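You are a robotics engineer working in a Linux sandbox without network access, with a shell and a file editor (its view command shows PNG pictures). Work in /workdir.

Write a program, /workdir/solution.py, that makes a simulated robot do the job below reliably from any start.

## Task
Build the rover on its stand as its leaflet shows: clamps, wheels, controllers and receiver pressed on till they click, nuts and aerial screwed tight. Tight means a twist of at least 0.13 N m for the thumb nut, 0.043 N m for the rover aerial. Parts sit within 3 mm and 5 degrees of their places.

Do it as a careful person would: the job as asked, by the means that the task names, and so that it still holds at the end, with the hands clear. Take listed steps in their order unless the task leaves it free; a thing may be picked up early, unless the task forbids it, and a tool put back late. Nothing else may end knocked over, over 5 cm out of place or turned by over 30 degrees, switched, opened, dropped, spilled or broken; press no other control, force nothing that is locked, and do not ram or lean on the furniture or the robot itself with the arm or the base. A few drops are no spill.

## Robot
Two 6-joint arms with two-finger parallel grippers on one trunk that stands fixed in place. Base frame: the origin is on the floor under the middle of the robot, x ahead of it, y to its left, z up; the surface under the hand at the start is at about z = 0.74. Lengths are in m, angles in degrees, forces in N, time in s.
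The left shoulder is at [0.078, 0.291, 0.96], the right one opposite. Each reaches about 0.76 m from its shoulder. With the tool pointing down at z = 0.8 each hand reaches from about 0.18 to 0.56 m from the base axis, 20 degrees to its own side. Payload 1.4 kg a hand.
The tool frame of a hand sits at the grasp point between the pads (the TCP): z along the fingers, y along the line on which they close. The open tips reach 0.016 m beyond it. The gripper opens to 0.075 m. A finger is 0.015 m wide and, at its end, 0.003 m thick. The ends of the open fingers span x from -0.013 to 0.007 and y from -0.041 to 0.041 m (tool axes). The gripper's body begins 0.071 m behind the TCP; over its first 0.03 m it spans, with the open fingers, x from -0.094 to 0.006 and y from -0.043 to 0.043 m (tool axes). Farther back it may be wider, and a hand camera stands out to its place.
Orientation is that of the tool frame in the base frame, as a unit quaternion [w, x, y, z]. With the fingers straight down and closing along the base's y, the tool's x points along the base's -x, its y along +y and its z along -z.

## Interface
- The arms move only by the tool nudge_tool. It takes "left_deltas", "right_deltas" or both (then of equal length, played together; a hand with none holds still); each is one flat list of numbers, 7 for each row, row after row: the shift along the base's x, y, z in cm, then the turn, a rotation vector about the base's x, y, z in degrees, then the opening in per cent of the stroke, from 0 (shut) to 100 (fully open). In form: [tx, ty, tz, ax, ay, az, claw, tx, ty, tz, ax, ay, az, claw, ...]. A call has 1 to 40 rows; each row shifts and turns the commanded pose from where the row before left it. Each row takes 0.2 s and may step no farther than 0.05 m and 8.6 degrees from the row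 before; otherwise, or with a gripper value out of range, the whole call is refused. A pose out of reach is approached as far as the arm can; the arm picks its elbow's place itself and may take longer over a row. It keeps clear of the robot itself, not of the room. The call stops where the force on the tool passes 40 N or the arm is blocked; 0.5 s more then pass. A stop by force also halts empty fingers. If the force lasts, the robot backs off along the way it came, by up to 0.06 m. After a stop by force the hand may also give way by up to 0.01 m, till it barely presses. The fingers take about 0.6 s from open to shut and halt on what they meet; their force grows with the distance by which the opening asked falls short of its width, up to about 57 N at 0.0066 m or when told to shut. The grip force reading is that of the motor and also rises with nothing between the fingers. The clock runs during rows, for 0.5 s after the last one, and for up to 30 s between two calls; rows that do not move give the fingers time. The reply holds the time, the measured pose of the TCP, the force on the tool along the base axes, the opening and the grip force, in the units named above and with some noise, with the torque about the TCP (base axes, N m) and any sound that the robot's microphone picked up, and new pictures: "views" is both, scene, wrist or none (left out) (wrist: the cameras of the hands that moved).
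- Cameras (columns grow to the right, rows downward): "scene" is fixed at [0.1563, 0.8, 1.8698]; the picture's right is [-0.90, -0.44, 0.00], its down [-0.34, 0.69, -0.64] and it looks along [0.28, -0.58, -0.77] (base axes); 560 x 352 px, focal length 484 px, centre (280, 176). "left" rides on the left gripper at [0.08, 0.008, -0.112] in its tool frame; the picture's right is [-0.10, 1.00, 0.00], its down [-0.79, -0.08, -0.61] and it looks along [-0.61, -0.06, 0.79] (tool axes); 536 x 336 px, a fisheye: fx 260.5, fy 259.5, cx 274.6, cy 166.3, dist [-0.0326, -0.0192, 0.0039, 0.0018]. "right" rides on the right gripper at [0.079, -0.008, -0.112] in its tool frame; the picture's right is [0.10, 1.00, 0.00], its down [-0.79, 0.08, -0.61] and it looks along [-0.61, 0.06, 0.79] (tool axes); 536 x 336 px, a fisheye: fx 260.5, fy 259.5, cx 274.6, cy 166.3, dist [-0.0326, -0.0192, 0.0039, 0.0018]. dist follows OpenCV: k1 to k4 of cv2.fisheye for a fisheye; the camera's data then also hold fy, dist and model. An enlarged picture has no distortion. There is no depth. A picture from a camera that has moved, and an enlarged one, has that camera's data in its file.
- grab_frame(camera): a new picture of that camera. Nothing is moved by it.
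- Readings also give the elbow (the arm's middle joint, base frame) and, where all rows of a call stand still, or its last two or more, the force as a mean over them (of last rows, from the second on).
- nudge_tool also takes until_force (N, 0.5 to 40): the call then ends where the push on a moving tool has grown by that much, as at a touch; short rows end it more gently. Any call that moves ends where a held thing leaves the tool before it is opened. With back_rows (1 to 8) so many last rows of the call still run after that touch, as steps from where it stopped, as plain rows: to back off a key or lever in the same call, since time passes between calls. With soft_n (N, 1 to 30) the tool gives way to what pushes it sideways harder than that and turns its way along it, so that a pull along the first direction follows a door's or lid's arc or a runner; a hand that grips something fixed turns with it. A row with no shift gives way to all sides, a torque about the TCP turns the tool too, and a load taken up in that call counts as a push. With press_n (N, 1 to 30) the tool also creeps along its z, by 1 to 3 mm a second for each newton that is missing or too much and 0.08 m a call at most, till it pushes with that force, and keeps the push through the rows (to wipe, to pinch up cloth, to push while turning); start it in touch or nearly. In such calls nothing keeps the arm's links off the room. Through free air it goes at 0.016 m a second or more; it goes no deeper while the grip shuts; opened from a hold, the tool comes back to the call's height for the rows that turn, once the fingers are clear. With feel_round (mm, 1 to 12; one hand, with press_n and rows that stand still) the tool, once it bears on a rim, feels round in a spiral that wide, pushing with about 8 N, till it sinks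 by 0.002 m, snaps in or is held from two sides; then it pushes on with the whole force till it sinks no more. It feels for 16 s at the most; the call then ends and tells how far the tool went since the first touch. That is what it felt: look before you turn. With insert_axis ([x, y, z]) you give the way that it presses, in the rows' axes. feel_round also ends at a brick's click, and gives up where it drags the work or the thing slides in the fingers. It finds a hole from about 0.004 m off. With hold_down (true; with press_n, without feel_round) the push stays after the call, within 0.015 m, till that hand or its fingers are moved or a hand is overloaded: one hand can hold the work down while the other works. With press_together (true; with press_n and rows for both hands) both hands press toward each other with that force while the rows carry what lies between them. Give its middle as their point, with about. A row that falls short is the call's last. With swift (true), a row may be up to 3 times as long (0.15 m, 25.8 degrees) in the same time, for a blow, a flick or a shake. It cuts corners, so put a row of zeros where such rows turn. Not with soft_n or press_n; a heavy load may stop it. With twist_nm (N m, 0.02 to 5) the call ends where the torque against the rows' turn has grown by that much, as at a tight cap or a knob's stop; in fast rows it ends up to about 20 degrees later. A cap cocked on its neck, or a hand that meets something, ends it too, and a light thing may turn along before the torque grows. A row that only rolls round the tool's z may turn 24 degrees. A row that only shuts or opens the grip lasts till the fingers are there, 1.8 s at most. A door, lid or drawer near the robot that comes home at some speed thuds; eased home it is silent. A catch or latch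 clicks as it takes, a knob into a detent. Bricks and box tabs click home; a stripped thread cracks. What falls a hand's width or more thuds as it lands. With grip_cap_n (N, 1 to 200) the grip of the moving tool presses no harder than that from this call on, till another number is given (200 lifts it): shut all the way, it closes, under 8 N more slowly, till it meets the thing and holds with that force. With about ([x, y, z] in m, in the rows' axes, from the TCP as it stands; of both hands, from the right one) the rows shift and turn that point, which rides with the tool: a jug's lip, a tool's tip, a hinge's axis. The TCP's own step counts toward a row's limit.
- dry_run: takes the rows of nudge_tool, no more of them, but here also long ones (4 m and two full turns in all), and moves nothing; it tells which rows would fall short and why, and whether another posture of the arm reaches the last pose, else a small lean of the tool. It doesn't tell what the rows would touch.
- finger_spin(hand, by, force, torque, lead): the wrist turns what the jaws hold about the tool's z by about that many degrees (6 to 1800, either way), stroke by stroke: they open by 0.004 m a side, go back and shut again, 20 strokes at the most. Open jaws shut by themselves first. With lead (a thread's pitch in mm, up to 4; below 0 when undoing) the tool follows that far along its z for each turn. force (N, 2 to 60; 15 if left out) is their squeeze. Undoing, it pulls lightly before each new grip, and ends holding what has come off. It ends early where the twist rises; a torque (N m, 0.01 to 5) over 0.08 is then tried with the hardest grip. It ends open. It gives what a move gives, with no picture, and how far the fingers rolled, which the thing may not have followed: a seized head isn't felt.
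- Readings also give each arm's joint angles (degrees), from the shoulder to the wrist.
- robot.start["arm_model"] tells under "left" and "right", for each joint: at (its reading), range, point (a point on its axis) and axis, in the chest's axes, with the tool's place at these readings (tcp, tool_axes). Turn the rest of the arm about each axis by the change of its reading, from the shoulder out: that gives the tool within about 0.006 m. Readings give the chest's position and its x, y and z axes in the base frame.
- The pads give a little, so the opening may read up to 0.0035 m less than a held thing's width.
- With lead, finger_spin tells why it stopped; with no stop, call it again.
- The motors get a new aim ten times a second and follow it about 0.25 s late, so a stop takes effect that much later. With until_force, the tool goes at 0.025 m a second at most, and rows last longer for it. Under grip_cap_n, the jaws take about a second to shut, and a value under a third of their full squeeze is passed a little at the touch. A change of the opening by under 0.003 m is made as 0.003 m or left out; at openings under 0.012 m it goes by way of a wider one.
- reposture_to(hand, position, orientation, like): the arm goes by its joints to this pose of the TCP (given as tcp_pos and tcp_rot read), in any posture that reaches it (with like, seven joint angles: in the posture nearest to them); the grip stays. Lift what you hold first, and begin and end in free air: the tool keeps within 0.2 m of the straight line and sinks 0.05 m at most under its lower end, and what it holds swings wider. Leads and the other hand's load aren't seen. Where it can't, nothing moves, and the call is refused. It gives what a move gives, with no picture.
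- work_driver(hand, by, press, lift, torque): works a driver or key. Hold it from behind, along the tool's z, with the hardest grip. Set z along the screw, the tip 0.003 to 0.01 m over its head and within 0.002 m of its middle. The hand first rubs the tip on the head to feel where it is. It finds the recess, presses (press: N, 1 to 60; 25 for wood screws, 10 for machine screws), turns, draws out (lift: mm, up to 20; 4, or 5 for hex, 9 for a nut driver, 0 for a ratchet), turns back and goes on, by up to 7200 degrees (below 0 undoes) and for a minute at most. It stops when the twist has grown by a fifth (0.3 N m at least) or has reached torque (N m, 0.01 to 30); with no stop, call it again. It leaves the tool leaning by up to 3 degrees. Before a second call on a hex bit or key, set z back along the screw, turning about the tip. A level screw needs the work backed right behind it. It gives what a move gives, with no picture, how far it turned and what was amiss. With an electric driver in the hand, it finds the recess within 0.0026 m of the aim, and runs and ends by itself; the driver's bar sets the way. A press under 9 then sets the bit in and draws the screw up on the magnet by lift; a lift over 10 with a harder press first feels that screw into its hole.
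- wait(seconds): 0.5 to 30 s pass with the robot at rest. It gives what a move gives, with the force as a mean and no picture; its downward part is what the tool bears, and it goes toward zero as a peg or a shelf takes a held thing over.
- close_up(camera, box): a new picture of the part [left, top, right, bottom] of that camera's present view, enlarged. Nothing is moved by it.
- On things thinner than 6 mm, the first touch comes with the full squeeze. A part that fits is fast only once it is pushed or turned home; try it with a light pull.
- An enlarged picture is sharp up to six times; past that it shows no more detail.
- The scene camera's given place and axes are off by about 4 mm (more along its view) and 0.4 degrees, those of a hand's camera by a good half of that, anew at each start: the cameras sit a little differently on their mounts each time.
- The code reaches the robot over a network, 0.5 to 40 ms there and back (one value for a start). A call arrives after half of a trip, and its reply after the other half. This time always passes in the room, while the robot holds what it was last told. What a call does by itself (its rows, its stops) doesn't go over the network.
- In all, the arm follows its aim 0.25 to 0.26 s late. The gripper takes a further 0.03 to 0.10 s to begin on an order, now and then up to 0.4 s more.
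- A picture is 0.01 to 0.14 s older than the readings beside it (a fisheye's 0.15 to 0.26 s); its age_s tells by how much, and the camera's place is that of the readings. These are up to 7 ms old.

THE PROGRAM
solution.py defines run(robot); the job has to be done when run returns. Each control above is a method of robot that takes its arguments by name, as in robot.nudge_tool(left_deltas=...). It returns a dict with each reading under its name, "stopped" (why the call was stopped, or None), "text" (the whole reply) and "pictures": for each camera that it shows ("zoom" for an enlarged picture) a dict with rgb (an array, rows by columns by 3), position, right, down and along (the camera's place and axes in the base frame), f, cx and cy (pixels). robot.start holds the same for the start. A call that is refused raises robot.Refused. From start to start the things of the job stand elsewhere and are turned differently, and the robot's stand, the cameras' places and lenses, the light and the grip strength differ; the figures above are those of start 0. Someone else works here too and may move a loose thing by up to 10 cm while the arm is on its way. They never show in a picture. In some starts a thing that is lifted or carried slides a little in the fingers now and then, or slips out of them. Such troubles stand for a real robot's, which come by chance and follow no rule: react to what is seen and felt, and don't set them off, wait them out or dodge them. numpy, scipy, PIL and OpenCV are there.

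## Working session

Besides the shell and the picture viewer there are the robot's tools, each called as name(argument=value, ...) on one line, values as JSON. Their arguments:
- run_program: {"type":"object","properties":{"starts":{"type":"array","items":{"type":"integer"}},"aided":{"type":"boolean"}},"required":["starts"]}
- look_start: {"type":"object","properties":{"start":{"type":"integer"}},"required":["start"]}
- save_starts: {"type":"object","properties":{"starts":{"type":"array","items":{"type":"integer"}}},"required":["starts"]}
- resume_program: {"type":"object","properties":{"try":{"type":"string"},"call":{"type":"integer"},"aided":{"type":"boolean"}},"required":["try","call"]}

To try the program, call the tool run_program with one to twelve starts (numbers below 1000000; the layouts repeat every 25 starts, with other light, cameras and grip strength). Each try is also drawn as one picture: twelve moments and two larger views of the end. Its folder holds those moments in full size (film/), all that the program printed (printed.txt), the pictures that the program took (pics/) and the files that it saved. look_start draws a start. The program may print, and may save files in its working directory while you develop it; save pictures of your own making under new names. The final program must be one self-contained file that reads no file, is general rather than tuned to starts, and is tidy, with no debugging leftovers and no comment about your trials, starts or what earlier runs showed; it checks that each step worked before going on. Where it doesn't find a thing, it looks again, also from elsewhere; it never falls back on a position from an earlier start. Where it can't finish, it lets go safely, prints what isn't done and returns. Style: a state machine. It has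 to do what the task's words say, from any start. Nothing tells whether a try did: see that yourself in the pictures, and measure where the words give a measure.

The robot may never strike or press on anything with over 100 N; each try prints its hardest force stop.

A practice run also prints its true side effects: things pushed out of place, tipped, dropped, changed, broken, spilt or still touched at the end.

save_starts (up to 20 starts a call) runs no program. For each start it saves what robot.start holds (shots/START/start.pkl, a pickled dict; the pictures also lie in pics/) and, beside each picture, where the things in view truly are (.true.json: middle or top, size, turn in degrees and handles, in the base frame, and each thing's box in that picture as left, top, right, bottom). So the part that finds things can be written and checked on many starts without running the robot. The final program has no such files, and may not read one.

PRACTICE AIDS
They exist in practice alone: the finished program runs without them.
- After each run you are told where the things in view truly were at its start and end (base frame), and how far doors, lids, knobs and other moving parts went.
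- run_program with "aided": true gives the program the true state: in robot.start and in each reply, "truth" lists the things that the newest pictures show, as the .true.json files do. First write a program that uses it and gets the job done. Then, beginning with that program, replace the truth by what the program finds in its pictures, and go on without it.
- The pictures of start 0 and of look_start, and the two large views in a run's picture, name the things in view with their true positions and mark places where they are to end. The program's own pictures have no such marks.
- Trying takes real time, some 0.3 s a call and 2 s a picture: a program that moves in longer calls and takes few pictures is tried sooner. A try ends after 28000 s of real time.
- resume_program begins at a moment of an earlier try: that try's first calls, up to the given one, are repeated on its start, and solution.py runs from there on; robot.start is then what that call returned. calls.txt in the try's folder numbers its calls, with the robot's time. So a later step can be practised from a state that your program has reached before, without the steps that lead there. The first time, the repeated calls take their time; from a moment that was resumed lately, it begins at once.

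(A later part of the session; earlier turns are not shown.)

```bash
cd /workdir; cat src/c_vision.py src/d_arms.py
```

```text
from b_models import *  #dev


# ---------------------------------------------------------------- seeing

HUES = {'red': (0, 14, 0.27, 0.45), 'orange': (23, 7, 0.48, 0.6), 'wood': (32, 10, 0.15, 0.25),
        'brass': (48, 12, 0.18, 0.3), 'yellow': (48, 10, 0.3, 0.5), 'blue': (216, 16, 0.18, 0.3)}
PAINTS = list(HUES) + ['dark', 'black', 'white']
DIRECTIONS = 8


def ramp(x, low, high):
    return np.clip((x - low) / (high - low), 0, 1)


def camera_pose(picture):
    u, _, w = np.linalg.svd(np.array([picture['right'], picture['down'], picture['along']], float).T)
    return pose(u @ w, picture['position'])


def table_colour(rgb):
    """The colour of the bare table: that of the bright and nearly grey part of a picture."""
    pixels = rgb[::4, ::4].reshape(-1, 3).astype(float) + 1
    greyish = pixels[pixels.min(1) > 0.62 * pixels.max(1)]
    pixels = greyish if len(greyish) > 50 else pixels
    level = pixels.sum(1)
    return np.median(pixels[level >= 0.7 * np.percentile(level, 85)], axis=0)


class View:
    """A picture without distortion, with the maps that models are matched against."""

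    def __init__(self, rgb, f, centre, place, grey=None):
        self.rgb, self.f, self.centre, self.pose = np.asarray(rgb), f, np.array(centre, float), place
        self.size = np.array(self.rgb.shape[1::-1])
        self.smooth = cv2.GaussianBlur(self.rgb.astype(np.float32), (0, 0), 0.8)
        self.tone = np.sqrt(self.smooth + 4)
        self.grey = table_colour(self.rgb) if grey is None else grey
        self.layers = {}

    def pixel(self, points):
        return self.f * points[..., :2] / np.maximum(points[..., 2:], 1e-3) + self.centre

    def ray(self, uv):
        xy = (np.asarray(uv, float) - self.centre) / self.f
        return np.concatenate([xy, np.ones_like(xy[..., :1])], -1)

    def inside(self, uv, margin=4):
        return (uv > margin).all(-1) & (uv < self.size - 1 - margin).all(-1)

    def crop(self, uv, half):
        low = np.maximum(uv - half, 0).astype(int)
        u, v = (slice(a, int(b + half) + 1) for a, b in zip(low, uv))
        return View(self.rgb[v, u], self.f, self.centre - low, self.pose, self.grey)

    def ground(self, uv, height):
        """Where the rays of pixels meet a level plane."""
        rays = self.ray(uv) @ self.pose[:3, :3].T
        return self.pose[:3, 3] + rays * (height - self.pose[2, 3]) / np.minimum(rays[..., 2:], -1e-3)

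    def paints(self):
        """For each paint, how much each pixel looks like it (0 to 1)."""
        if 'paints' not in self.layers:
            hue, sat, val = cv2.split(cv2.cvtColor(self.smooth / self.grey.astype(np.float32), cv2.COLOR_RGB2HSV))
            maps = [ramp(np.abs(wrap(hue - h)), 1.6 * w, 0.8 * w) * ramp(sat, pale, full) * ramp(val, 0.1, 0.2)
                    for h, w, pale, full in HUES.values()]
            plain = ramp(sat, 0.55, 0.35)
            maps += [ramp(val, 0.8, 0.6) * plain, ramp(val, 0.7, 0.45) * plain, ramp(val, 0.8, 1) * ramp(sat, 0.3, 0.15)]
            self.layers['paints'] = np.array(maps, np.float32)
        return self.layers['paints']

    def busy(self):
        """Where the picture is not the bare table."""
        if 'busy' not in self.layers:
            small = cv2.resize(self.rgb, None, fx=0.125, fy=0.125, interpolation=cv2.INTER_AREA)
            ground = cv2.resize(cv2.medianBlur(small, 41), tuple(self.size)).astype(np.float32) + 5
            ratio = (self.smooth + 5) / ground
            self.layers['busy'] = (ratio.max(2) > 1.2) | (ratio.min(2) < 0.66) | (np.ptp(ratio, axis=2) > 0.17)
        return self.layers['busy']

    def maps(self, cell):
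        """Edge strength by direction, then the paints, all shrunk to cells of that many pixels."""
        if cell not in self.layers:
            def shrink(image):
                return cv2.resize(image, None, fx=1 / cell, fy=1 / cell, interpolation=cv2.INTER_AREA)
            tone = cv2.GaussianBlur(self.tone, (0, 0), 0.25 * cell + 0.3)
            gx, gy = cv2.Sobel(tone, -1, 1, 0) / 4, cv2.Sobel(tone, -1, 0, 1) / 4
            xx, xy, yy = (gx * gx).sum(2), (gx * gy).sum(2), (gy * gy).sum(2)
            angles = np.arange(DIRECTIONS) * np.pi / DIRECTIONS
            power = [xx * np.cos(a) ** 2 + yy * np.sin(a) ** 2 + xy * np.sin(2 * a) for a in angles]
            edges = [(2 * p - xx - yy) / (xx + yy + 0.2) for p in power]
            edges = [cv2.GaussianBlur(shrink(np.maximum(e, -0.3).astype(np.float32)), (0, 0), 0.7) for e in edges]
            self.layers[cell] = np.array(edges + [shrink(p) for p in self.paints()])
        return self.layers[cell]


def view_of(picture):
    return View(picture['rgb'], picture['f'], (picture['cx'], picture['cy']), camera_pose(picture))


def cast(bodies, rays):
    """Depth, normal and paint where camera rays (z = 1) first meet bodies: (solids, pose in the camera)."""
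    depth, normal, paint = np.full(len(rays), 9.0), np.zeros((len(rays), 3)), np.full(len(rays), '', 'U8')
    unit = rays / np.linalg.norm(rays, axis=1)[:, None]
    for solids, M in bodies:
        eye, local = inv(M)[:3, 3], rays @ M[:3, :3]
        for s in solids:
            c = move(M, s.centre)
            near = np.nonzero(c @ c - (unit @ c) ** 2 < s.radius ** 2)[0]
            if len(near):
                slope = local[near] @ s.normals.T
                t = (s.offsets - s.normals @ eye) / np.where(np.abs(slope) < 1e-12, 1e-12, slope)
                enter = np.where(slope < 0, t, -np.inf)
                face, first = enter.argmax(1), enter.max(1)
                hit = (first < np.where(slope >= 0, t, np.inf).min(1)) & (first > 0) & (first < depth[near] - 1e-6)
                k = near[hit]
                depth[k], normal[k], paint[k] = first[hit], s.normals[face[hit]] @ M[:3, :3].T, s.paint
    return depth, normal, paint


def across(view, M, points, tangents):
    """The pixels of edge points and the unit normals of their edges in the picture."""
    uv = view.pixel(move(M, points))
    along = view.pixel(move(M, points + 1e-4 * tangents)) - uv
    return uv, along[:, ::-1] * (1, -1) / (np.linalg.norm(along, axis=1)[:, None] + 1e-12)


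def outline(view, solids, M, others=(), count=500):
    """Points on the model's visible edges and the edges' directions, in the model's frame."""
    eye = inv(M)[:3, 3]
    ends = []
    for s in solids:
        if s.seen:
            front = s.normals @ eye > s.offsets
            one, two = front[s.edges[:, 2]], front[s.edges[:, 3]]
            ends.append(s.corners[s.edges[(one != two) | (one & s.sharp), :2]])
    A, B = np.vstack(ends).transpose(1, 0, 2)
    length = np.clip(np.linalg.norm(view.pixel(move(M, B)) - view.pixel(move(M, A)), axis=1), 1e-6, 1000)
    total = np.cumsum(length)
    marks = np.arange(0.5, total[-1], max(3.0, total[-1] / (3 * count)))
    e = np.searchsorted(total, marks)
    points = B[e] + ((total[e] - marks) / length[e])[:, None] * (A - B)[e]
    tangents = (B - A)[e] / np.linalg.norm((B - A)[e], axis=1)[:, None]
    uv, normal = across(view, M, points, tangents)
    z = move(M, points)[:, 2]
    keep = view.inside(uv) & (z > 0.02)
    points, tangents, uv, normal, z = points[keep], tangents[keep], uv[keep], normal[keep], z[keep]
    hits = cast([(solids, M), *others], view.ray(np.vstack([uv, uv - normal, uv + normal])))
    depth, facing, paint = (a.reshape((3, len(points)) + a.shape[1:]) for a in hits)
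    differ = ((np.abs(depth[1] - depth[2]) > 12 * z / view.f) | ((facing[1] * facing[2]).sum(1) < 0.85)
              | (paint[1] != paint[2]))
    keep = (depth[0] > z - 0.2 * MM) & differ & (paint[1:] != 'finger').all(0)
    return points[keep], tangents[keep]


def patches(view, solids, M, others=(), count=150):
    """Points spread over the model's visible painted faces (in its frame), and the number of their paint."""
    uv = view.pixel(move(M, np.vstack([s.corners for s in solids])))
    low, high = np.clip(uv.min(0), 0, view.size), np.clip(uv.max(0), 0, view.size)
    step = max(np.sqrt(np.prod(high - low) / (2.5 * count)), 1.0)
    grid = np.stack(np.meshgrid(*[np.arange(a, b + 1, step) for a, b in zip(low, high)]), -1).reshape(-1, 2)
    rays = view.ray(grid)
    depth, _, paint = cast([(solids, M)], rays)
    keep = np.isin(paint, PAINTS) & (depth < cast(others, rays)[0])
    return move(inv(M), rays[keep] * depth[keep, None]), np.array([PAINTS.index(p) for p in paint[keep]], int)


def paint_match(view, solids, M, others=()):
    """How well the picture has the model's paints where the model is (0 to 1); small patches count extra."""
    points, paint = patches(view, solids, M, others, 400)
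    if len(points) < 5:
        return 0.0
    u, v = np.clip(np.round(view.pixel(move(M, points))), 0, view.size - 1).astype(int).T
    return float(np.average(view.paints()[paint, v, u], weights=np.bincount(paint)[paint] ** -0.6))


def find_edges(view, uv, normal, reach):
    """The offset along each normal to the likeliest edge within reach (pixels), and that edge's strength."""
    steps = np.arange(-np.ceil(reach) - 2, np.ceil(reach) + 2.5)
    along = normal[:, ::-1] * (1, -1)
    grid = (uv[:, None, None] + normal[:, None, None] * steps[:, None, None]
            + along[:, None, None] * np.arange(-3, 3.1, 1.5)[:, None])
    profile = cv2.remap(view.tone, grid.reshape(len(uv), -1, 2).astype(np.float32), None, cv2.INTER_LINEAR,
                        borderMode=cv2.BORDER_REPLICATE).reshape(grid.shape[:3] + (3,)).mean(2)
    g = np.linalg.norm(profile[:, 2:] - profile[:, :-2], axis=2)
    peak = (g[:, 1:-1] >= g[:, :-2]) & (g[:, 1:-1] >= g[:, 2:])
    k = (peak * np.minimum(g[:, 1:-1], 1.5) * np.exp(-(steps[2:-2] / reach) ** 2)).argmax(1)
    i = np.arange(len(uv))
    a, b, c = g[i, k], g[i, k + 1], g[i, k + 2]
    return steps[k + 2] + np.clip(0.5 * (a - c) / np.minimum(a - 2 * b + c, -1e-6), -1, 1), b * peak[i, k]


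class Fit:
    """A model's pose in the camera, what the edges tell about it, and the share of them that was found."""

    def __init__(self, M, information=None, found=0.0, surprise=0.0):
        self.pose, self.information, self.found, self.surprise = M, information, found, surprise

    def merit(self):
        return self.found - 0.004 * self.surprise


def snap(view, solids, M, guess, covariance, others=(), reaches=(6, 5, 4, 3, 3, 2, 2)):
    """Pulls a model from the pose M onto the picture's edges, held by the guess and its covariance."""
    prior = np.linalg.inv(covariance)
    for i, reach in enumerate(reaches):
        if i in (0, len(reaches) - 3):
            points, tangents = outline(view, solids, M, others)
            if len(points) < 12:
                return Fit(M)
        uv, normal = across(view, M, points, tangents)
        offset, strength = find_edges(view, uv, normal, reach)
        p = move(M, points)
        slope = np.c_[normal, -(normal * p[:, :2]).sum(1) / p[:, 2]] @ M[:3, :3] * (view.f / p[:, 2:])
        J = np.c_[np.cross(points, slope) * np.pi / 180, slope * MM]
        noise = np.hypot(0.4, 0.12 * MM * view.f / p[:, 2]) * np.sqrt(max(1.0, len(p) / 80))
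        weight = np.minimum(strength / 0.6, 1) ** 2 / (1 + (2.5 * offset / reach) ** 2) ** 2 / noise ** 2
        information = J.T @ (J * weight[:, None])
        away = six_numbers(inv(guess) @ M)
        M = M @ small_pose(np.linalg.solve(information + prior, J.T @ (weight * offset) - prior @ away))
    close = np.abs(offset) < np.maximum(1.0, 0.25 * MM * view.f / p[:, 2])
    return Fit(M, information, float(np.mean(close & (strength > 0.25))), float(away @ prior @ away))


def slide(view, M, edges, faces, cell, reach):
    """The best shift (pixels) within reach of a model's edges and paints over the picture, and its score."""
    maps = view.maps(cell)
    uv, normal = across(view, M, *edges)
    direction = np.round(np.arctan2(normal[:, 1], normal[:, 0]) / np.pi * DIRECTIONS).astype(int) % DIRECTIONS
    layer = np.r_[direction, DIRECTIONS + faces[1]]
    weight = np.r_[np.full(len(uv), 1 / max(len(uv), 1)), np.full(len(faces[1]), 0.4 / max(len(faces[1]), 1))]
    u, v = np.round((np.vstack([uv, view.pixel(move(M, faces[0]))]) + 0.5) / cell - 0.5).astype(int).T
    steps = np.arange(-int(reach / cell) - 1, int(reach / cell) + 2)
    rows = np.clip(v[:, None] + steps, 0, maps.shape[1] - 1)
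    columns = np.clip(u[:, None] + steps, 0, maps.shape[2] - 1)
    score = np.tensordot(weight, maps[layer[:, None, None], rows[:, :, None], columns[:, None, :]], 1)
    score -= 0.04 * (steps[:, None] ** 2 + steps ** 2) / steps[-1] ** 2
    j, i = np.unravel_index(score.argmax(), score.shape)
    return np.array([steps[i], steps[j]]) * cell, score[j, i]


def locate(view, solids, guess, covariance, others=(), tries=60):
    """Finds a model near a guess of its pose in the camera: a wide search first, then the best finds are snapped."""
    edges = outline(view, solids, guess, others, 150)
    if len(edges[0]) < 12:
        return Fit(guess)
    faces = patches(view, solids, guess, others, 80)
    middle = edges[0].mean(0)
    draws = np.random.default_rng(0).multivariate_normal(np.zeros(6), covariance, tries, method='eigh')
    poses = [guess] + [guess @ small_pose(x) for x in draws]
    home = view.pixel(move(guess, middle))
    reach = 2.6 * np.std([view.pixel(move(M, middle)) - home for M in poses], axis=0).max() + 4
    cell = int(np.clip(reach / 14, 2, 6))

    def centred(M, target):
        p = move(M, middle)
        return pose(None, view.ray(target) * p[2] - p) @ M

    finds = []
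    for M in poses:
        step, score = slide(view, centred(M, home), edges, faces, cell, reach)
        finds.append((score, centred(M, home + step)))
    finds.sort(key=lambda f: -f[0])
    reaches = (3 * cell + 2, 2 * cell + 2, 2 * cell, 5, 4, 3, 3, 2, 2)
    best = max((snap(view, solids, M, guess, covariance, others, reaches) for _, M in finds[:5]), key=Fit.merit)
    return max([best, snap(view, solids, best.pose, guess, covariance, others)], key=Fit.merit)
from c_vision import *  #dev


# ---------------------------------------------------------------- the arms and their calibration

STROKE = 0.075
PLAY = 0.11
HOME = np.array([0, 10, 90, 80, 90, 0.0])
LAG = np.array([0.08, 0.25, 0.35, 0.3, 0.2, 0.1])
STIFFNESS = np.array([1.4, 1.4, 1.4, 0.175, 0.175, 0.175])


class Trouble(Exception):
    """A step did not come off as planned."""


def steps_between(A, B, length, angle):
    """Poses on the straight way from A to B, at most that many metres and degrees apart."""
    way, turn = B[:3, 3] - A[:3, 3], turn_vector(B[:3, :3] @ A[:3, :3].T)
    n = int(max(np.linalg.norm(way) / length, np.linalg.norm(turn) / angle)) + 1
    return [pose(turn_matrix(turn * k / n) @ A[:3, :3], A[:3, 3] + way * k / n) for k in range(1, n + 1)]


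def gap(A, B):
    """The turn (degrees) and the shift (millimetres) from A to B, along the base's axes."""
    return np.r_[turn_vector(B[:3, :3] @ A[:3, :3].T), (B[:3, 3] - A[:3, 3]) / MM]


def beyond(M, x):
    """The pose whose gap from M is x."""
    return pose(turn_matrix(x[:3]) @ M[:3, :3], M[:3, 3] + x[3:] * MM)


class Arm:
    """One arm. 'read' and 'aim' are poses as the robot counts them; all others are true poses."""

    def __init__(self, hand, robot):
        self.hand, self.robot = hand, robot
        self.calibration, self.play, self.yaw = Calibration(hand), 0.0, None
        self.claw, self.load, self.heard = 100.0, None, ''
        self.lens = {k: robot.start['pictures'][hand][k] for k in ('f', 'cx', 'cy')}
        self.update(robot.start)
        self.aim, self.other = self.read, None
        self.mount = inv(self.read) @ camera_pose(robot.start['pictures'][hand])

    def update(self, reply):
        w, x, y, z = reply[self.hand + '_tcp_rot']
        self.read = pose(Rotation.from_quat([x, y, z, w]).as_matrix(), reply[self.hand + '_tcp_pos'])
        self.q = np.delete(np.array(reply[self.hand + '_joint angles'], float), 2)
        self.width = reply[self.hand + '_grip_width']
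        self.force = np.array(reply.get(self.hand + '_mean force', reply[self.hand + '_wrist_force']), float)
        self.torque = np.array(reply[self.hand + '_torque'], float)
        yaw = inverse(self.hand, self.read)[0]
        self.play = float(np.clip(self.play - (yaw - (self.yaw or yaw)), -PLAY, PLAY))
        self.yaw = yaw

    @property
    def pose(self):
        return self.calibration.tool(self)

    def joints(self, M):
        """The joint readings at which the tool truly stands at a pose, or at each of a stack of poses."""
        base, tool = self.calibration.ends()
        return inverse(self.hand, inv(base) @ M @ inv(tool)) - self.calibration.offsets(self.play)

    def at(self, q):
        base, tool = self.calibration.ends()
        return base @ forward(self.hand, q + self.calibration.offsets(self.play)) @ tool

    def as_read(self, M):
        return forward(self.hand, self.joints(M))

    def room(self, M):
        """How many degrees the joints keep from their ends at a pose, or at a stack of poses; below 0 is out of reach."""
        q = self.joints(M)
        return np.minimum(np.minimum(q - LOW, HIGH - q).min(-1), q[..., 2] + self.calibration.x[2] - LOW[2])

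    def send(self, aims, still=0, **options):
        """Plays aims as rows, then stands still; returns why the call was stopped, if it was."""
        rows = []
        for M in aims:
            for step in steps_between(self.aim, M, 0.048, 8.4):
                x = gap(self.aim, step)
                rows.append([*(x[3:] / 10), *x[:3], self.claw])
                self.aim = step
        rows += [[0, 0, 0, 0, 0, 0, self.claw]] * still
        for i in range(0, len(rows), 40):
            deltas = {self.hand + '_deltas': [float(v) for row in rows[i:i + 40] for v in row]}
            self.reply = self.robot.nudge_tool(**deltas, **options)
            self.update(self.reply)
            self.heard += str(self.reply.get('sound') or '')
            if self.reply['stopped']:
                self.other.update(self.reply)
                self.aim, self.other.aim = self.read, self.other.read
                return self.reply['stopped']
        return None

    def follow(self, poses, still=0, **options):
        stopped = self.send([self.as_read(M) for M in poses], still, **options)
        if stopped:
            raise Trouble(f'the {self.hand} arm {stopped}')

    def led(self, start, poses):
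        """Aims for a way through poses, with each joint led by as much as its friction holds it back."""
        q = self.joints(np.array([start, *poses]))
        ways = np.diff(q, axis=0)
        return [forward(self.hand, a) for a in q[1:] + LAG * np.tanh(ways * len(ways) / 0.08)]

    def line(self, M, step=0.012, still=1, **options):
        stopped = self.send(self.led(self.pose, steps_between(self.pose, M, step, 400 * step)), still, **options)
        if stopped:
            raise Trouble(f'the {self.hand} arm {stopped}')

    def settle(self, M, slack=(0.6, 0.6, 0.6, 0.5, 0.5, 0.8), point=np.eye(4), tries=6):
        """Works against the joints' friction until a frame on the tool rests within slack of where M puts it."""
        for i in range(tries):
            if (np.abs(gap(self.pose @ point, M @ point)) < slack).all():
                break
            goal = self.joints(M)
            miss, lead = goal - self.joints(self.pose), inverse(self.hand, self.aim) - inverse(self.hand, self.read)
            sign = np.sign(miss)
            lead = np.where(np.abs(miss) > 0.1 * LAG + 0.015, sign * np.clip(sign * lead, 0.8 * LAG, 4 * LAG),
                            np.clip(lead, -0.4 * LAG, 0.4 * LAG) - miss)
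            if self.send([forward(self.hand, goal + lead)], 1):
                break
        return gap(self.pose @ point, M @ point)

    def pushing(self, M, force, point=None, twist=0.0):
        """The aim that makes the soft joints, held at M, press with force (N) at point and twist about the vertical."""
        q, at = self.joints(M), inv(self.calibration.ends()[0]) @ pose(None, M[:3, 3] if point is None else point)
        motions = joint_motions(self.hand, q + self.calibration.offsets(self.play), at)
        torques = motions[3:].T @ np.asarray(force, float) * MM * 180 / np.pi + motions[2] * twist
        return forward(self.hand, q + torques / STIFFNESS)

    def open_to(self, width, still=2, **options):
        self.claw = float(np.clip(100 * width / STROKE, 0, 100))
        return self.send([], still, **options)

    def look(self, centre, radius):
        """An enlarged picture of the ball of that radius round a point."""
        p = move(inv(self.pose @ self.calibration.mount @ self.mount), np.asarray(centre, float))
        angle, half = np.arctan2(np.hypot(p[0], p[1]), p[2]), self.lens['f'] * np.arctan(radius / np.linalg.norm(p))
        uv = self.lens['f'] * angle * (1 - 0.04 * angle ** 2) * p[:2] / (np.hypot(p[0], p[1]) + 1e-9)
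        half = np.clip(half, 42, 166)
        uv = np.clip(uv + (self.lens['cx'], self.lens['cy']), half, np.array([536, 336]) - half)
        reply = self.robot.close_up(camera=self.hand, box=[int(v) for v in (*(uv - half), *(uv + half))])
        view = view_of(reply['pictures']['zoom'])
        view.arm, view.q, view.play, view.read, view.width = self, self.q, self.play, self.read, self.width
        view.local = inv(self.read) @ view.pose
        view.pose, view.tool = self.calibration.camera(view), inv(self.calibration.mount @ view.local)
        return view


class Calibration:
    """What one arm misreads: six joint offsets, its base's pose, a turn of its camera and a shift of its tool."""

    def __init__(self, hand):
        self.hand, self.sights, self.x, self.camera_shift = hand, [], np.zeros(18), np.zeros(3)
        self.pivot, hidden = pose(None, forward(hand, HOME)[:3, 3]), np.eye(18)
        hidden[9:12, :6] = -joint_motions(hand, HOME, self.pivot)[3:]
        spread = hidden * [1, 0.8, 0.8, 3.5, 2.5, 3, 0.7, 0.7, 0.05, 10, 10, 5, 0.25, 0.25, 0.25, 1, 1, 2]
        self.covariance = spread @ spread.T
        self.prior = np.linalg.inv(self.covariance)

    def offsets(self, play):
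        return self.x[:6] + np.r_[play, np.zeros(5)]

    def ends(self):
        """The errors of base and tool, as motions."""
        return self.pivot @ small_pose(self.x[6:12]) @ inv(self.pivot), shift(*self.x[15:])

    @property
    def mount(self):
        """The camera's error, as a motion in the tool's frame."""
        return pose(turn_matrix(self.x[12:15])) @ pose(None, self.camera_shift)

    def tool(self, state):
        """The true pose that goes with a reading."""
        base, tool = self.ends()
        return base @ forward(self.hand, state.q + self.offsets(state.play)) @ inv(forward(self.hand, state.q)) @ state.read @ tool

    def camera(self, view):
        return self.tool(view) @ self.mount @ view.local

    def slopes(self, view, frame):
        """How a thing at frame seems to move in the view for each number, and the noise that no number explains."""
        tool = inv(frame) @ self.tool(view)
        J = -np.c_[joint_motions(self.hand, view.q + self.offsets(view.play), inv(self.ends()[0]) @ frame),
                   carry_over(inv(frame) @ self.pivot), carry_over(tool)]
        return J, 0.003 * np.outer(J[:, 0], J[:, 0]) + doubt([0.06, 0.06, 0.06, 0.3, 0.3, 0.3], tool)

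    def doubt(self, view, frame):
        """The covariance of where the view shows a thing that stands at frame."""
        J, noise = self.slopes(view, frame)
        return J @ self.covariance @ J.T + noise

    def add(self, view, frame, fit):
        """Learns from the sight of a thing whose place is known."""
        sight = SimpleNamespace(q=view.q, play=view.play, read=view.read, local=view.local, frame=frame, pose=fit.pose,
                                covariance=np.linalg.inv(fit.information + 1e-3 * np.eye(6)))
        self.sights = self.sights[:8] + self.sights[8:][-14:] + [sight]
        for _ in range(3 if len(self.sights) < 8 else 1):
            information, pull = self.prior.copy(), -self.prior @ self.x
            for sight in self.sights:
                J, noise = self.slopes(sight, sight.frame)
                miss = six_numbers(inv(sight.frame) @ self.camera(sight) @ sight.pose)
                noise = noise + sight.covariance
                odd = miss @ np.linalg.solve(noise + J @ self.covariance @ J.T, miss)
                weight = np.linalg.inv(noise) / max(1.0, odd / 15)
                information += J.T @ weight @ J
                pull += J.T @ weight @ miss
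            self.covariance = np.linalg.inv(information)
            self.x = self.x + self.covariance @ pull
```

```bash
cd /workdir; cat src/e_world.py src/f_plan.py
```

```text
from d_arms import *  #dev


# ---------------------------------------------------------------- finding things on the table

def kind(count, signs, rest=np.eye(4), period=360):
    """How many there are, how they lie, their symmetry, and their signs: a paint, its middle (mm) and area (mm2)."""
    return SimpleNamespace(count=count, signs=signs, rest=rest, period=period)


KINDS = {
    'chassis': kind(1, [('orange', (-90, 0, 4), 100, 1500), ('dark', (0, 0, 5), 9000, 40000)], shift(z=STAND / MM)),
    'rack': kind(2, [('wood', (62, 0, 5), 5000, 26000)]),
    'holder': kind(1, [('wood', (0, 0, 5), 500, 3500)], period=90),
    'deck': kind(1, [('blue', (0, 0, 4), 3500, 16000)]),
    'battery': kind(1, [('blue', (0, 0, 12), 900, 5500)], period=180),
    'clamp': kind(2, [('orange', (0, 0, 3), 250, 2400)], pose(rx(90), (0, 0, 7.85 * MM))),
    'motor': kind(4, [('red', (0, 0, -14.6), 50, 600)], pose(ry(90), (0, 0, 9.9 * MM))),
    'nut': kind(2, [('red', (0, 0, 7), 120, 900)], period=10),
    'controller': kind(2, [('red', (0, 0, 5), 50, 1500), ('any', (0, 0, 8), 200, 2400)], period=180),
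    'receiver': kind(1, [('dark', (0, 0, 7), 200, 2000), ('any', (0, 0, 7), 300, 2400)]),
    'wheel': kind(4, [('yellow', (0, 0, 0), 200, 2500)], pose(rx(-90), (0, 0, 27.3 * MM)), 180),
    'aerial': kind(1, [('black', (0, 0, 30), 300, 2500)], pose(ry(90), (0, 0, 6 * MM))),
}
WORK_AREA = np.array([[0.22, -0.78], [0.84, 0.56]])


def surface(solids, spacing=2.5 * MM):
    """Points along all edges of the solids, and more sparsely over their ends."""
    points = []
    for s in solids:
        ends = list(s.corners[s.edges[:, :2]])
        for ring in np.split(s.corners, 2):
            lines = [(ring[0], ring[1], ring[3], ring[2])] if len(ring) == 4 else []
            for a, b, c, d in lines:
                n = int(np.linalg.norm(b - a) / (3 * spacing)) + 2
                ends += list(zip(np.linspace(a, b, n)[1:-1], np.linspace(c, d, n)[1:-1]))
        points += [np.linspace(a, b, int(np.linalg.norm(b - a) / spacing) + 2) for a, b in ends]
    points = np.vstack(points)
    return points[np.unique(np.round(points / (0.5 * spacing)), axis=0, return_index=True)[1]]


SURFACES = {name: surface(solids) for name, solids in MODELS.items()}


class Thing:
    """A thing that lies loose, or rides on a parent: the chassis or an arm."""

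    def __init__(self, name, M, merit=0.0):
        self.name, self.local, self.parent, self.merit = name, M, None, merit
        self.home, self.spread = None, 8.0

    @property
    def pose(self):
        return self.local if self.parent is None else self.parent.pose @ self.local

    @property
    def solids(self):
        return MODELS[self.name]

    def put(self, M, parent=None):
        self.parent, self.local = parent, M if parent is None else inv(parent.pose) @ M


def with_contents(name):
    return MODELS[name] + [s.moved(M) for inner, M in CONTENTS.get(name, []) for s in MODELS[inner]]


def within_reach(point):
    near = min(np.linalg.norm(point[:2] - shoulder(hand)[:2]) for hand in SIDE) < 0.78
    return near and (point[:2] > WORK_AREA[0]).all() and (point[:2] < WORK_AREA[1]).all()


def blobs(view, paint, height, areas, others):
    """The places on the table of the patches of a paint that have the right size and belong to nothing known."""
    mask = (view.busy() if paint == 'any' else view.paints()[PAINTS.index(paint)] > 0.5).astype(np.uint8)
    for solids, M in others:
        for s in solids:
            corners = move(M, s.corners)
            if corners[:, 2].min() > 0.01 and s.paint != 'wood':
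                cv2.fillConvexPoly(mask, cv2.convexHull(np.round(view.pixel(corners)).astype(np.int32)), 0)
    scale = view.f * MM / np.linalg.norm(view.ground(view.size / 2, height) - view.pose[:3, 3])
    brush = np.ones((int(2 * scale) * 2 + 1,) * 2, np.uint8)
    mask = cv2.morphologyEx(mask, cv2.MORPH_CLOSE, brush)
    if paint in ('any', 'black', 'dark'):
        mask = cv2.morphologyEx(mask, cv2.MORPH_OPEN, brush)
    _, _, stats, middles = cv2.connectedComponentsWithStats(mask)
    for pixels, uv in zip(stats[1:, 4], middles[1:]):
        point, right, below = view.ground(uv + [(0, 0), (1, 0), (0, 1)], height)
        area = pixels * abs(np.cross(right - point, below - point)[2]) / MM ** 2
        if areas[0] < area < areas[1] and within_reach(point):
            yield point


def recognise(view, name, spot, point, others):
    """The best pose of a kind of thing that lies with its spot at point, and the merit of the fit."""
    sort, solids, back = KINDS[name], with_contents(name), inv(view.pose)
    size = np.linalg.norm(SURFACES[name] - spot, axis=1).max()
    scale = view.f / move(back, point)[2]
    reach = (0.009 + 0.2 * size) * scale
    view = view.crop(view.pixel(move(back, point)), reach + (size + 0.03) * scale)
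    cell, finds = int(np.clip(round(size * scale / 20), 1, 4)), []
    for yaw in np.arange(0, sort.period, 10 if size > 0.05 else 15):
        M = pose(rz(yaw)) @ sort.rest
        M[:3, 3] = point - M[:3, :3] @ spot
        edges, faces = outline(view, solids, back @ M, others, 100), patches(view, solids, back @ M, others, 70)
        if len(edges[0]) >= 12:
            step, score = slide(view, back @ M, edges, faces, cell, reach)
            M[:3, 3] += view.ground(view.pixel(move(back, point)) + step, point[2]) - point
            finds.append((score, M))
    best = (np.eye(4), 0.0)
    for _, M in sorted(finds, key=lambda f: -f[0])[:3]:
        fit = snap(view, solids, back @ M, back @ M, doubt([0.5, 0.5, 8, 6, 6, 0.5], level(M)), others,
                   (3 * cell + 2, 2 * cell + 2, cell + 2, 3, 3, 2, 2))
        shown = len(patches(view, solids, fit.pose, others)[1]) / max(len(patches(view, solids, fit.pose)[1]), 1)
        merit = fit.found * paint_match(view, solids, fit.pose, others) * min(1.0, 0.4 + shown)
        best = max(best, (view.pose @ fit.pose, merit), key=lambda b: b[1])
    return best


def overlap(one, two):
    """Whether two things would stand in each other."""
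    if 'rack' in (one.name, two.name):
        return False
    small, large = sorted((one, two), key=lambda t: np.ptp(SURFACES[t.name], axis=0).prod())
    points, shape = move(inv(large.pose) @ small.pose, SURFACES[small.name]), SURFACES[large.name]
    return np.mean(((points > shape.min(0) - MM) & (points < shape.max(0) + MM)).all(1)) > 0.3


def detect(view, names, known, others):
    """The things of these kinds that a view shows beside the known ones, best first; others may hide them."""
    finds, things = [], []
    for name in names:
        for paint, spot, *areas in KINDS[name].signs:
            spot = np.array(spot) * MM
            finds += [Thing(name, *recognise(view, name, spot, point, others))
                      for point in blobs(view, paint, TABLE + move(KINDS[name].rest, spot)[2], areas, others)]
    for thing in sorted(finds, key=lambda t: -t.merit):
        wanted = sum(t.name == thing.name for t in known + things) < KINDS[thing.name].count
        if wanted and thing.merit > 0.28 and not any(overlap(thing, t) for t in known + things):
            things.append(thing)
    return things


def overview(robot):
    """The work area as the scene camera sees it, pieced together from enlarged pictures."""
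    whole = view_of(robot.start['pictures']['scene'])
    corners = np.array([(x, y, TABLE) for x in WORK_AREA[:, 0] for y in WORK_AREA[:, 1]])
    corners = move(inv(whole.pose), corners)
    uv = whole.pixel(corners)
    low, high = np.maximum(uv.min(0), 0).astype(int), np.minimum(uv.max(0), whole.size).astype(int)
    zoom = corners[:, 2].mean() / whole.f / (0.9 * MM)
    tile, area = (whole.size / zoom).astype(int), cv2.convexHull(uv.astype(np.float32))
    centre = (whole.centre - low) * zoom
    size = tuple(int(v) for v in (high - low) * zoom)
    rgb = np.zeros(size[::-1] + (3,), np.uint8)
    starts = [np.linspace(a, b - t, int((b - a - t) / (t - 4)) + 2).astype(int) for a, b, t in zip(low, high, tile)]
    for corner in itertools.product(*starts):
        frame = (corner + tile * np.array([(0, 0), (1, 0), (1, 1), (0, 1)])).astype(np.float32)
        if cv2.intersectConvexConvex(area, frame)[0] > 0.05 * np.prod(tile):
            picture = robot.close_up(camera='scene', box=[int(v) for v in (*frame[0], *frame[2])])['pictures']['zoom']
            k = whole.f * zoom / picture['f']
            warp = np.array([[k, 0, centre[0] - k * picture['cx']], [0, k, centre[1] - k * picture['cy']]])
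            cv2.warpAffine(np.ascontiguousarray(picture['rgb']), warp, size, rgb, borderMode=cv2.BORDER_TRANSPARENT)
    return View(rgb, whole.f * zoom, centre, whole.pose)
from e_world import *  #dev


# ---------------------------------------------------------------- grips and where the hand fits

PAD = np.array([0, 0, 11 * MM])
LEANS = range(-30, 56, 5)
HOVER, HEADROOM = 0.045, 0.095


def pinches(sites, width, leans=LEANS, cost=0.0, yaws=(0, 180)):
    """Ways to pinch a lying part. A site has the closing line as its y, and its origin where the fingertips end."""
    found = []
    for site, lean, yaw in itertools.product(sites, leans, yaws):
        R, a = tool_axes(yaw, lean), np.radians(abs(lean))
        M = site @ pose(R, UP * (5 * np.cos(a) + 6 * np.sin(a)) * MM - R @ PAD)
        found.append(SimpleNamespace(pose=M, width=width * MM, cost=cost + abs(lean - 15) / 100))
    return found


def about_x(height, angle):
    return shift(z=height) @ pose(rx(angle))


CROSS = pose(rz(90))
GRIPS = {
    'motor': pinches([about_x(9.9, roll) @ shift(25, 0, -5.5) for roll in range(-40, 50, 10)], 5,
                     range(-30, 31, 10))
    + pinches([about_x(9.9, roll) @ shift(-13, 0, -3) for roll in range(-30, 31, 10)], 20, range(-30, 51, 10), 0.5)
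    + pinches([shift(-8, 0, 5) @ CROSS], 41.1, cost=1),
    'clamp': pinches([shift(x, -4.2, z) for x in (-32, -26, -16, 16, 26, 32) for z in (2.5,)], 8.4, range(-35, 51, 5)),
    'wheel': pinches([shift(x, 0, z) for x in (-8, 0, 8) for z in (36,)], 20),
    'battery': pinches([shift(x, 0, 7.5) for x in (0,)], 34.8)
    + pinches([shift(x, 0, 7.5) for x in (-22, 22)], 34.8, cost=1) + pinches([shift(0, 0, 7.5) @ CROSS], 69.8, cost=2),
    'deck': pinches([shift(0, 0, 1.8)], 52.1) + pinches([shift(x, 0, 1.8) for x in (-30, 30)], 52.1, cost=0.5)
    + pinches([shift(x, 0, 1.8) for x in (-65, 65)], 52.1, cost=1.5),
    'nut': pinches([shift(z=5.5)], 19.6, yaws=(0,)),
    'controller': pinches([shift(z=8.2) @ CROSS], 26.9) + pinches([shift(z=8.2)], 19.6, cost=0.3),
    'receiver': pinches([shift(z=5.6) @ CROSS], 34) + pinches([shift(z=5.6)], 21.5, cost=0.3),
    'aerial': pinches([shift(z=13.5)], 12.2, yaws=(0,)),
}
TURNS = {'motor': 4, 'clamp': 2, 'battery': 2, 'controller': 2, 'nut': 24, 'aerial': 24}


@functools.lru_cache
def likenesses(name):
    """The turns of a part that leave it looking the same."""
    n = TURNS.get(name, 1)
    return np.array([pose(rz(360 * k / n)) for k in range(n)])


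@functools.lru_cache
def grip_poses(name):
    """The tool's pose in the part's frame, for each likeness and grip."""
    rest = np.eye(4) if name == 'aerial' else KINDS[name].rest
    return likenesses(name)[:, None] @ inv(rest) @ np.array([grip.pose for grip in GRIPS[name]])


def way_out(T):
    """The direction in which open fingers come to and leave the tool pose T."""
    d = UP - T[..., 2:3, 1] * T[..., :3, 1] - 0.2 * T[..., :3, 2]
    return d / np.linalg.norm(d, axis=-1, keepdims=True)


def nudged(T, step):
    T = T.copy()
    T[..., :3, 3] += step
    return T


@functools.lru_cache(64)
def hand_shape(width):
    """The hand's faces and corners; its body counts as some millimetres larger than it is."""
    solids = fingers(width) + PALM
    extra = np.array([0, 0.5, 2] * 2 + [4] * len(PALM)) * MM
    return (np.vstack([s.normals for s in solids]), np.concatenate([s.offsets + e for s, e in zip(solids, extra)]),
            np.vstack([s.corners for s in solids]), np.repeat(extra, 8))


def clearance(T, width, points):
    """How far the hand keeps from the points and from the table."""
    normals, offsets, corners, extra = hand_shape(round(width, 3))
    least = (move(T, corners)[:, 2] - extra).min() - TABLE
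    local = move(inv(T), points)
    local = local[(np.abs(local[:, 1]) < corners[:, 1].max() + 0.005) & (local[:, 2] < 0.022)]
    return min(least, (local @ normals.T - offsets).reshape(len(local), len(offsets) // 6, 6).max(2).min(initial=1))


def wrist_clear(arm, T, points):
    frames = links(arm.hand, inverse(arm.hand, T))
    joints = np.array([move(frames[2], np.array([-ELBOW_STEP, 0, FORE - 0.06])), frames[3][:3, 3], frames[4][:3, 3]])
    low = joints[joints[:, 2] < points[:, 2].max(initial=0) + 0.047]
    return joints[:, 2].min() > TABLE + 0.047 and all(np.linalg.norm(points - j, axis=1).min() > 0.047 for j in low)


class Station:
    """A part's pose, where it is to be taken or left (along way_in), with what stands round it. Rates the grips there."""

    def __init__(self, name, M, around, way_in=None, thing=None):
        self.name, self.pose, self.around, self.way_in, self.thing = name, M, around, way_in, thing
        self.tools, self.own, self.known = M @ grip_poses(name), move(M, SURFACES[name]), {}

    def strain(self, arm):
        """For each likeness and grip, a cost that grows near the ends of the arm's reach; beyond them it is infinite."""
        if arm not in self.known:
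            T = self.tools
            room = np.minimum(arm.room(T), arm.room(nudged(T, HOVER * way_out(T))) + 1)
            lowest = (T[..., 2, :3] @ hand_shape(0.01)[2].T - hand_shape(0.01)[3]).min(-1) + T[..., 2, 3]
            self.known[arm] = np.where((room > 1) & (lowest > TABLE), 1.5 * np.exp(-np.abs(room) / 8), np.inf)
        return self.known[arm]

    def space(self, v, g):
        """The widest opening that there is room for, and the cost of how tight it is; or None."""
        if (v, g) not in self.known:
            T, width = self.tools[v, g], GRIPS[self.name][g].width
            around = self.around[np.abs(self.around - T[:3, 3] + 0.09 * T[:3, 2]).max(1) < 0.15]
            points, self.known[v, g] = np.vstack([around, self.own]), None
            shut = [(nudged(T, d * (UP if self.way_in is None else self.way_in)), width, around) for d in (0, 0.012)]
            for slack, cost in ((7, 0), (4, 0.3), (2.5, 0.8)) if self.way_in is None else ((3, 0), (1.5, 0.3)):
                opening, least = min(width + 2 * slack * MM, STROKE), 2.5 * MM
                for trial in shut + [(nudged(T, d * way_out(T)), opening, points) for d in (0, 0.01, 0.025, HOVER)]:
                    least = min(least, clearance(*trial)) if least > 0.6 * MM else least
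                if least > 0.6 * MM:
                    self.known[v, g] = opening, cost + 0.5 * (2.5 - least / MM)
                    break
        return self.known[v, g]

    def hold(self, arm, g):
        """The best way for the arm to have grip g here, or None."""
        strain = self.strain(arm)[:, g]
        for v in np.argsort(strain)[:min(np.isfinite(strain).sum(), 10)]:
            if self.space(v, g) and wrist_clear(arm, self.tools[v, g], self.around):
                opening, cost = self.space(v, g)
                return SimpleNamespace(thing=self.thing, tool=self.tools[v, g], part=self.pose @ likenesses(self.name)[v],
                                       width=GRIPS[self.name][g].width, opening=opening, cost=cost + strain[v])
        return None


def hope(arms, source, target):
    """The least that a carry can cost, going by the arms' reach alone."""
    own = np.array([grip.cost for grip in GRIPS[source.name]])
    return min((own + source.strain(arm).min(0) + target.strain(arm).min(0)).min() for arm in arms)


def carries(arms, source, target, enough=8):
    """Ways for one arm to carry a part from one station to another, the best first."""
    own = np.array([grip.cost for grip in GRIPS[source.name]])
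    hopes = [(cost, g, arm) for arm in arms
             for g, cost in enumerate(own + source.strain(arm).min(0) + target.strain(arm).min(0)) if np.isfinite(cost)]
    found = []
    for _, g, arm in sorted(hopes, key=lambda h: h[0]):
        leave = len(found) < enough and target.hold(arm, g)
        take = leave and source.hold(arm, g)
        if take:
            found.append(SimpleNamespace(arm=arm, take=take, leave=leave, cost=own[g] + take.cost + leave.cost, then='fit'))
    return sorted(found, key=lambda c: c.cost)


def poke(arms, point, push, around):
    """An arm and the pose in which its shut fingers best press on a point along the direction push; or None."""
    tips = np.array([(x, y, 16) for x in (-5.6, 6) for y in (-2.8, 2.8)]) * MM
    found = []
    for arm, yaw, lean in itertools.product(arms, range(-90, 91, 15), range(10, 61, 10)):
        R = tool_axes(yaw, lean)
        reach = tips @ R.T @ push
        T = pose(R, point - R @ tips[reach > reach.max() - 0.5 * MM].mean(0))
        if R[:, 2] @ push > 0.55:
            room = min(arm.room(nudged(T, -d * push)) for d in (0, 0.025))
            found.append((1.5 * np.exp(-room / 8) + 2 - 2 * R[:, 2] @ push, room, arm, T))
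    for _, room, arm, T in sorted(found, key=lambda f: f[0]):
        if room > 2 and all(clearance(nudged(T, -d * push), 0.0, around) > 2.5 * MM for d in (0, 0.012, 0.025)) \
                and wrist_clear(arm, T, around):
            return arm, T
    return None
```

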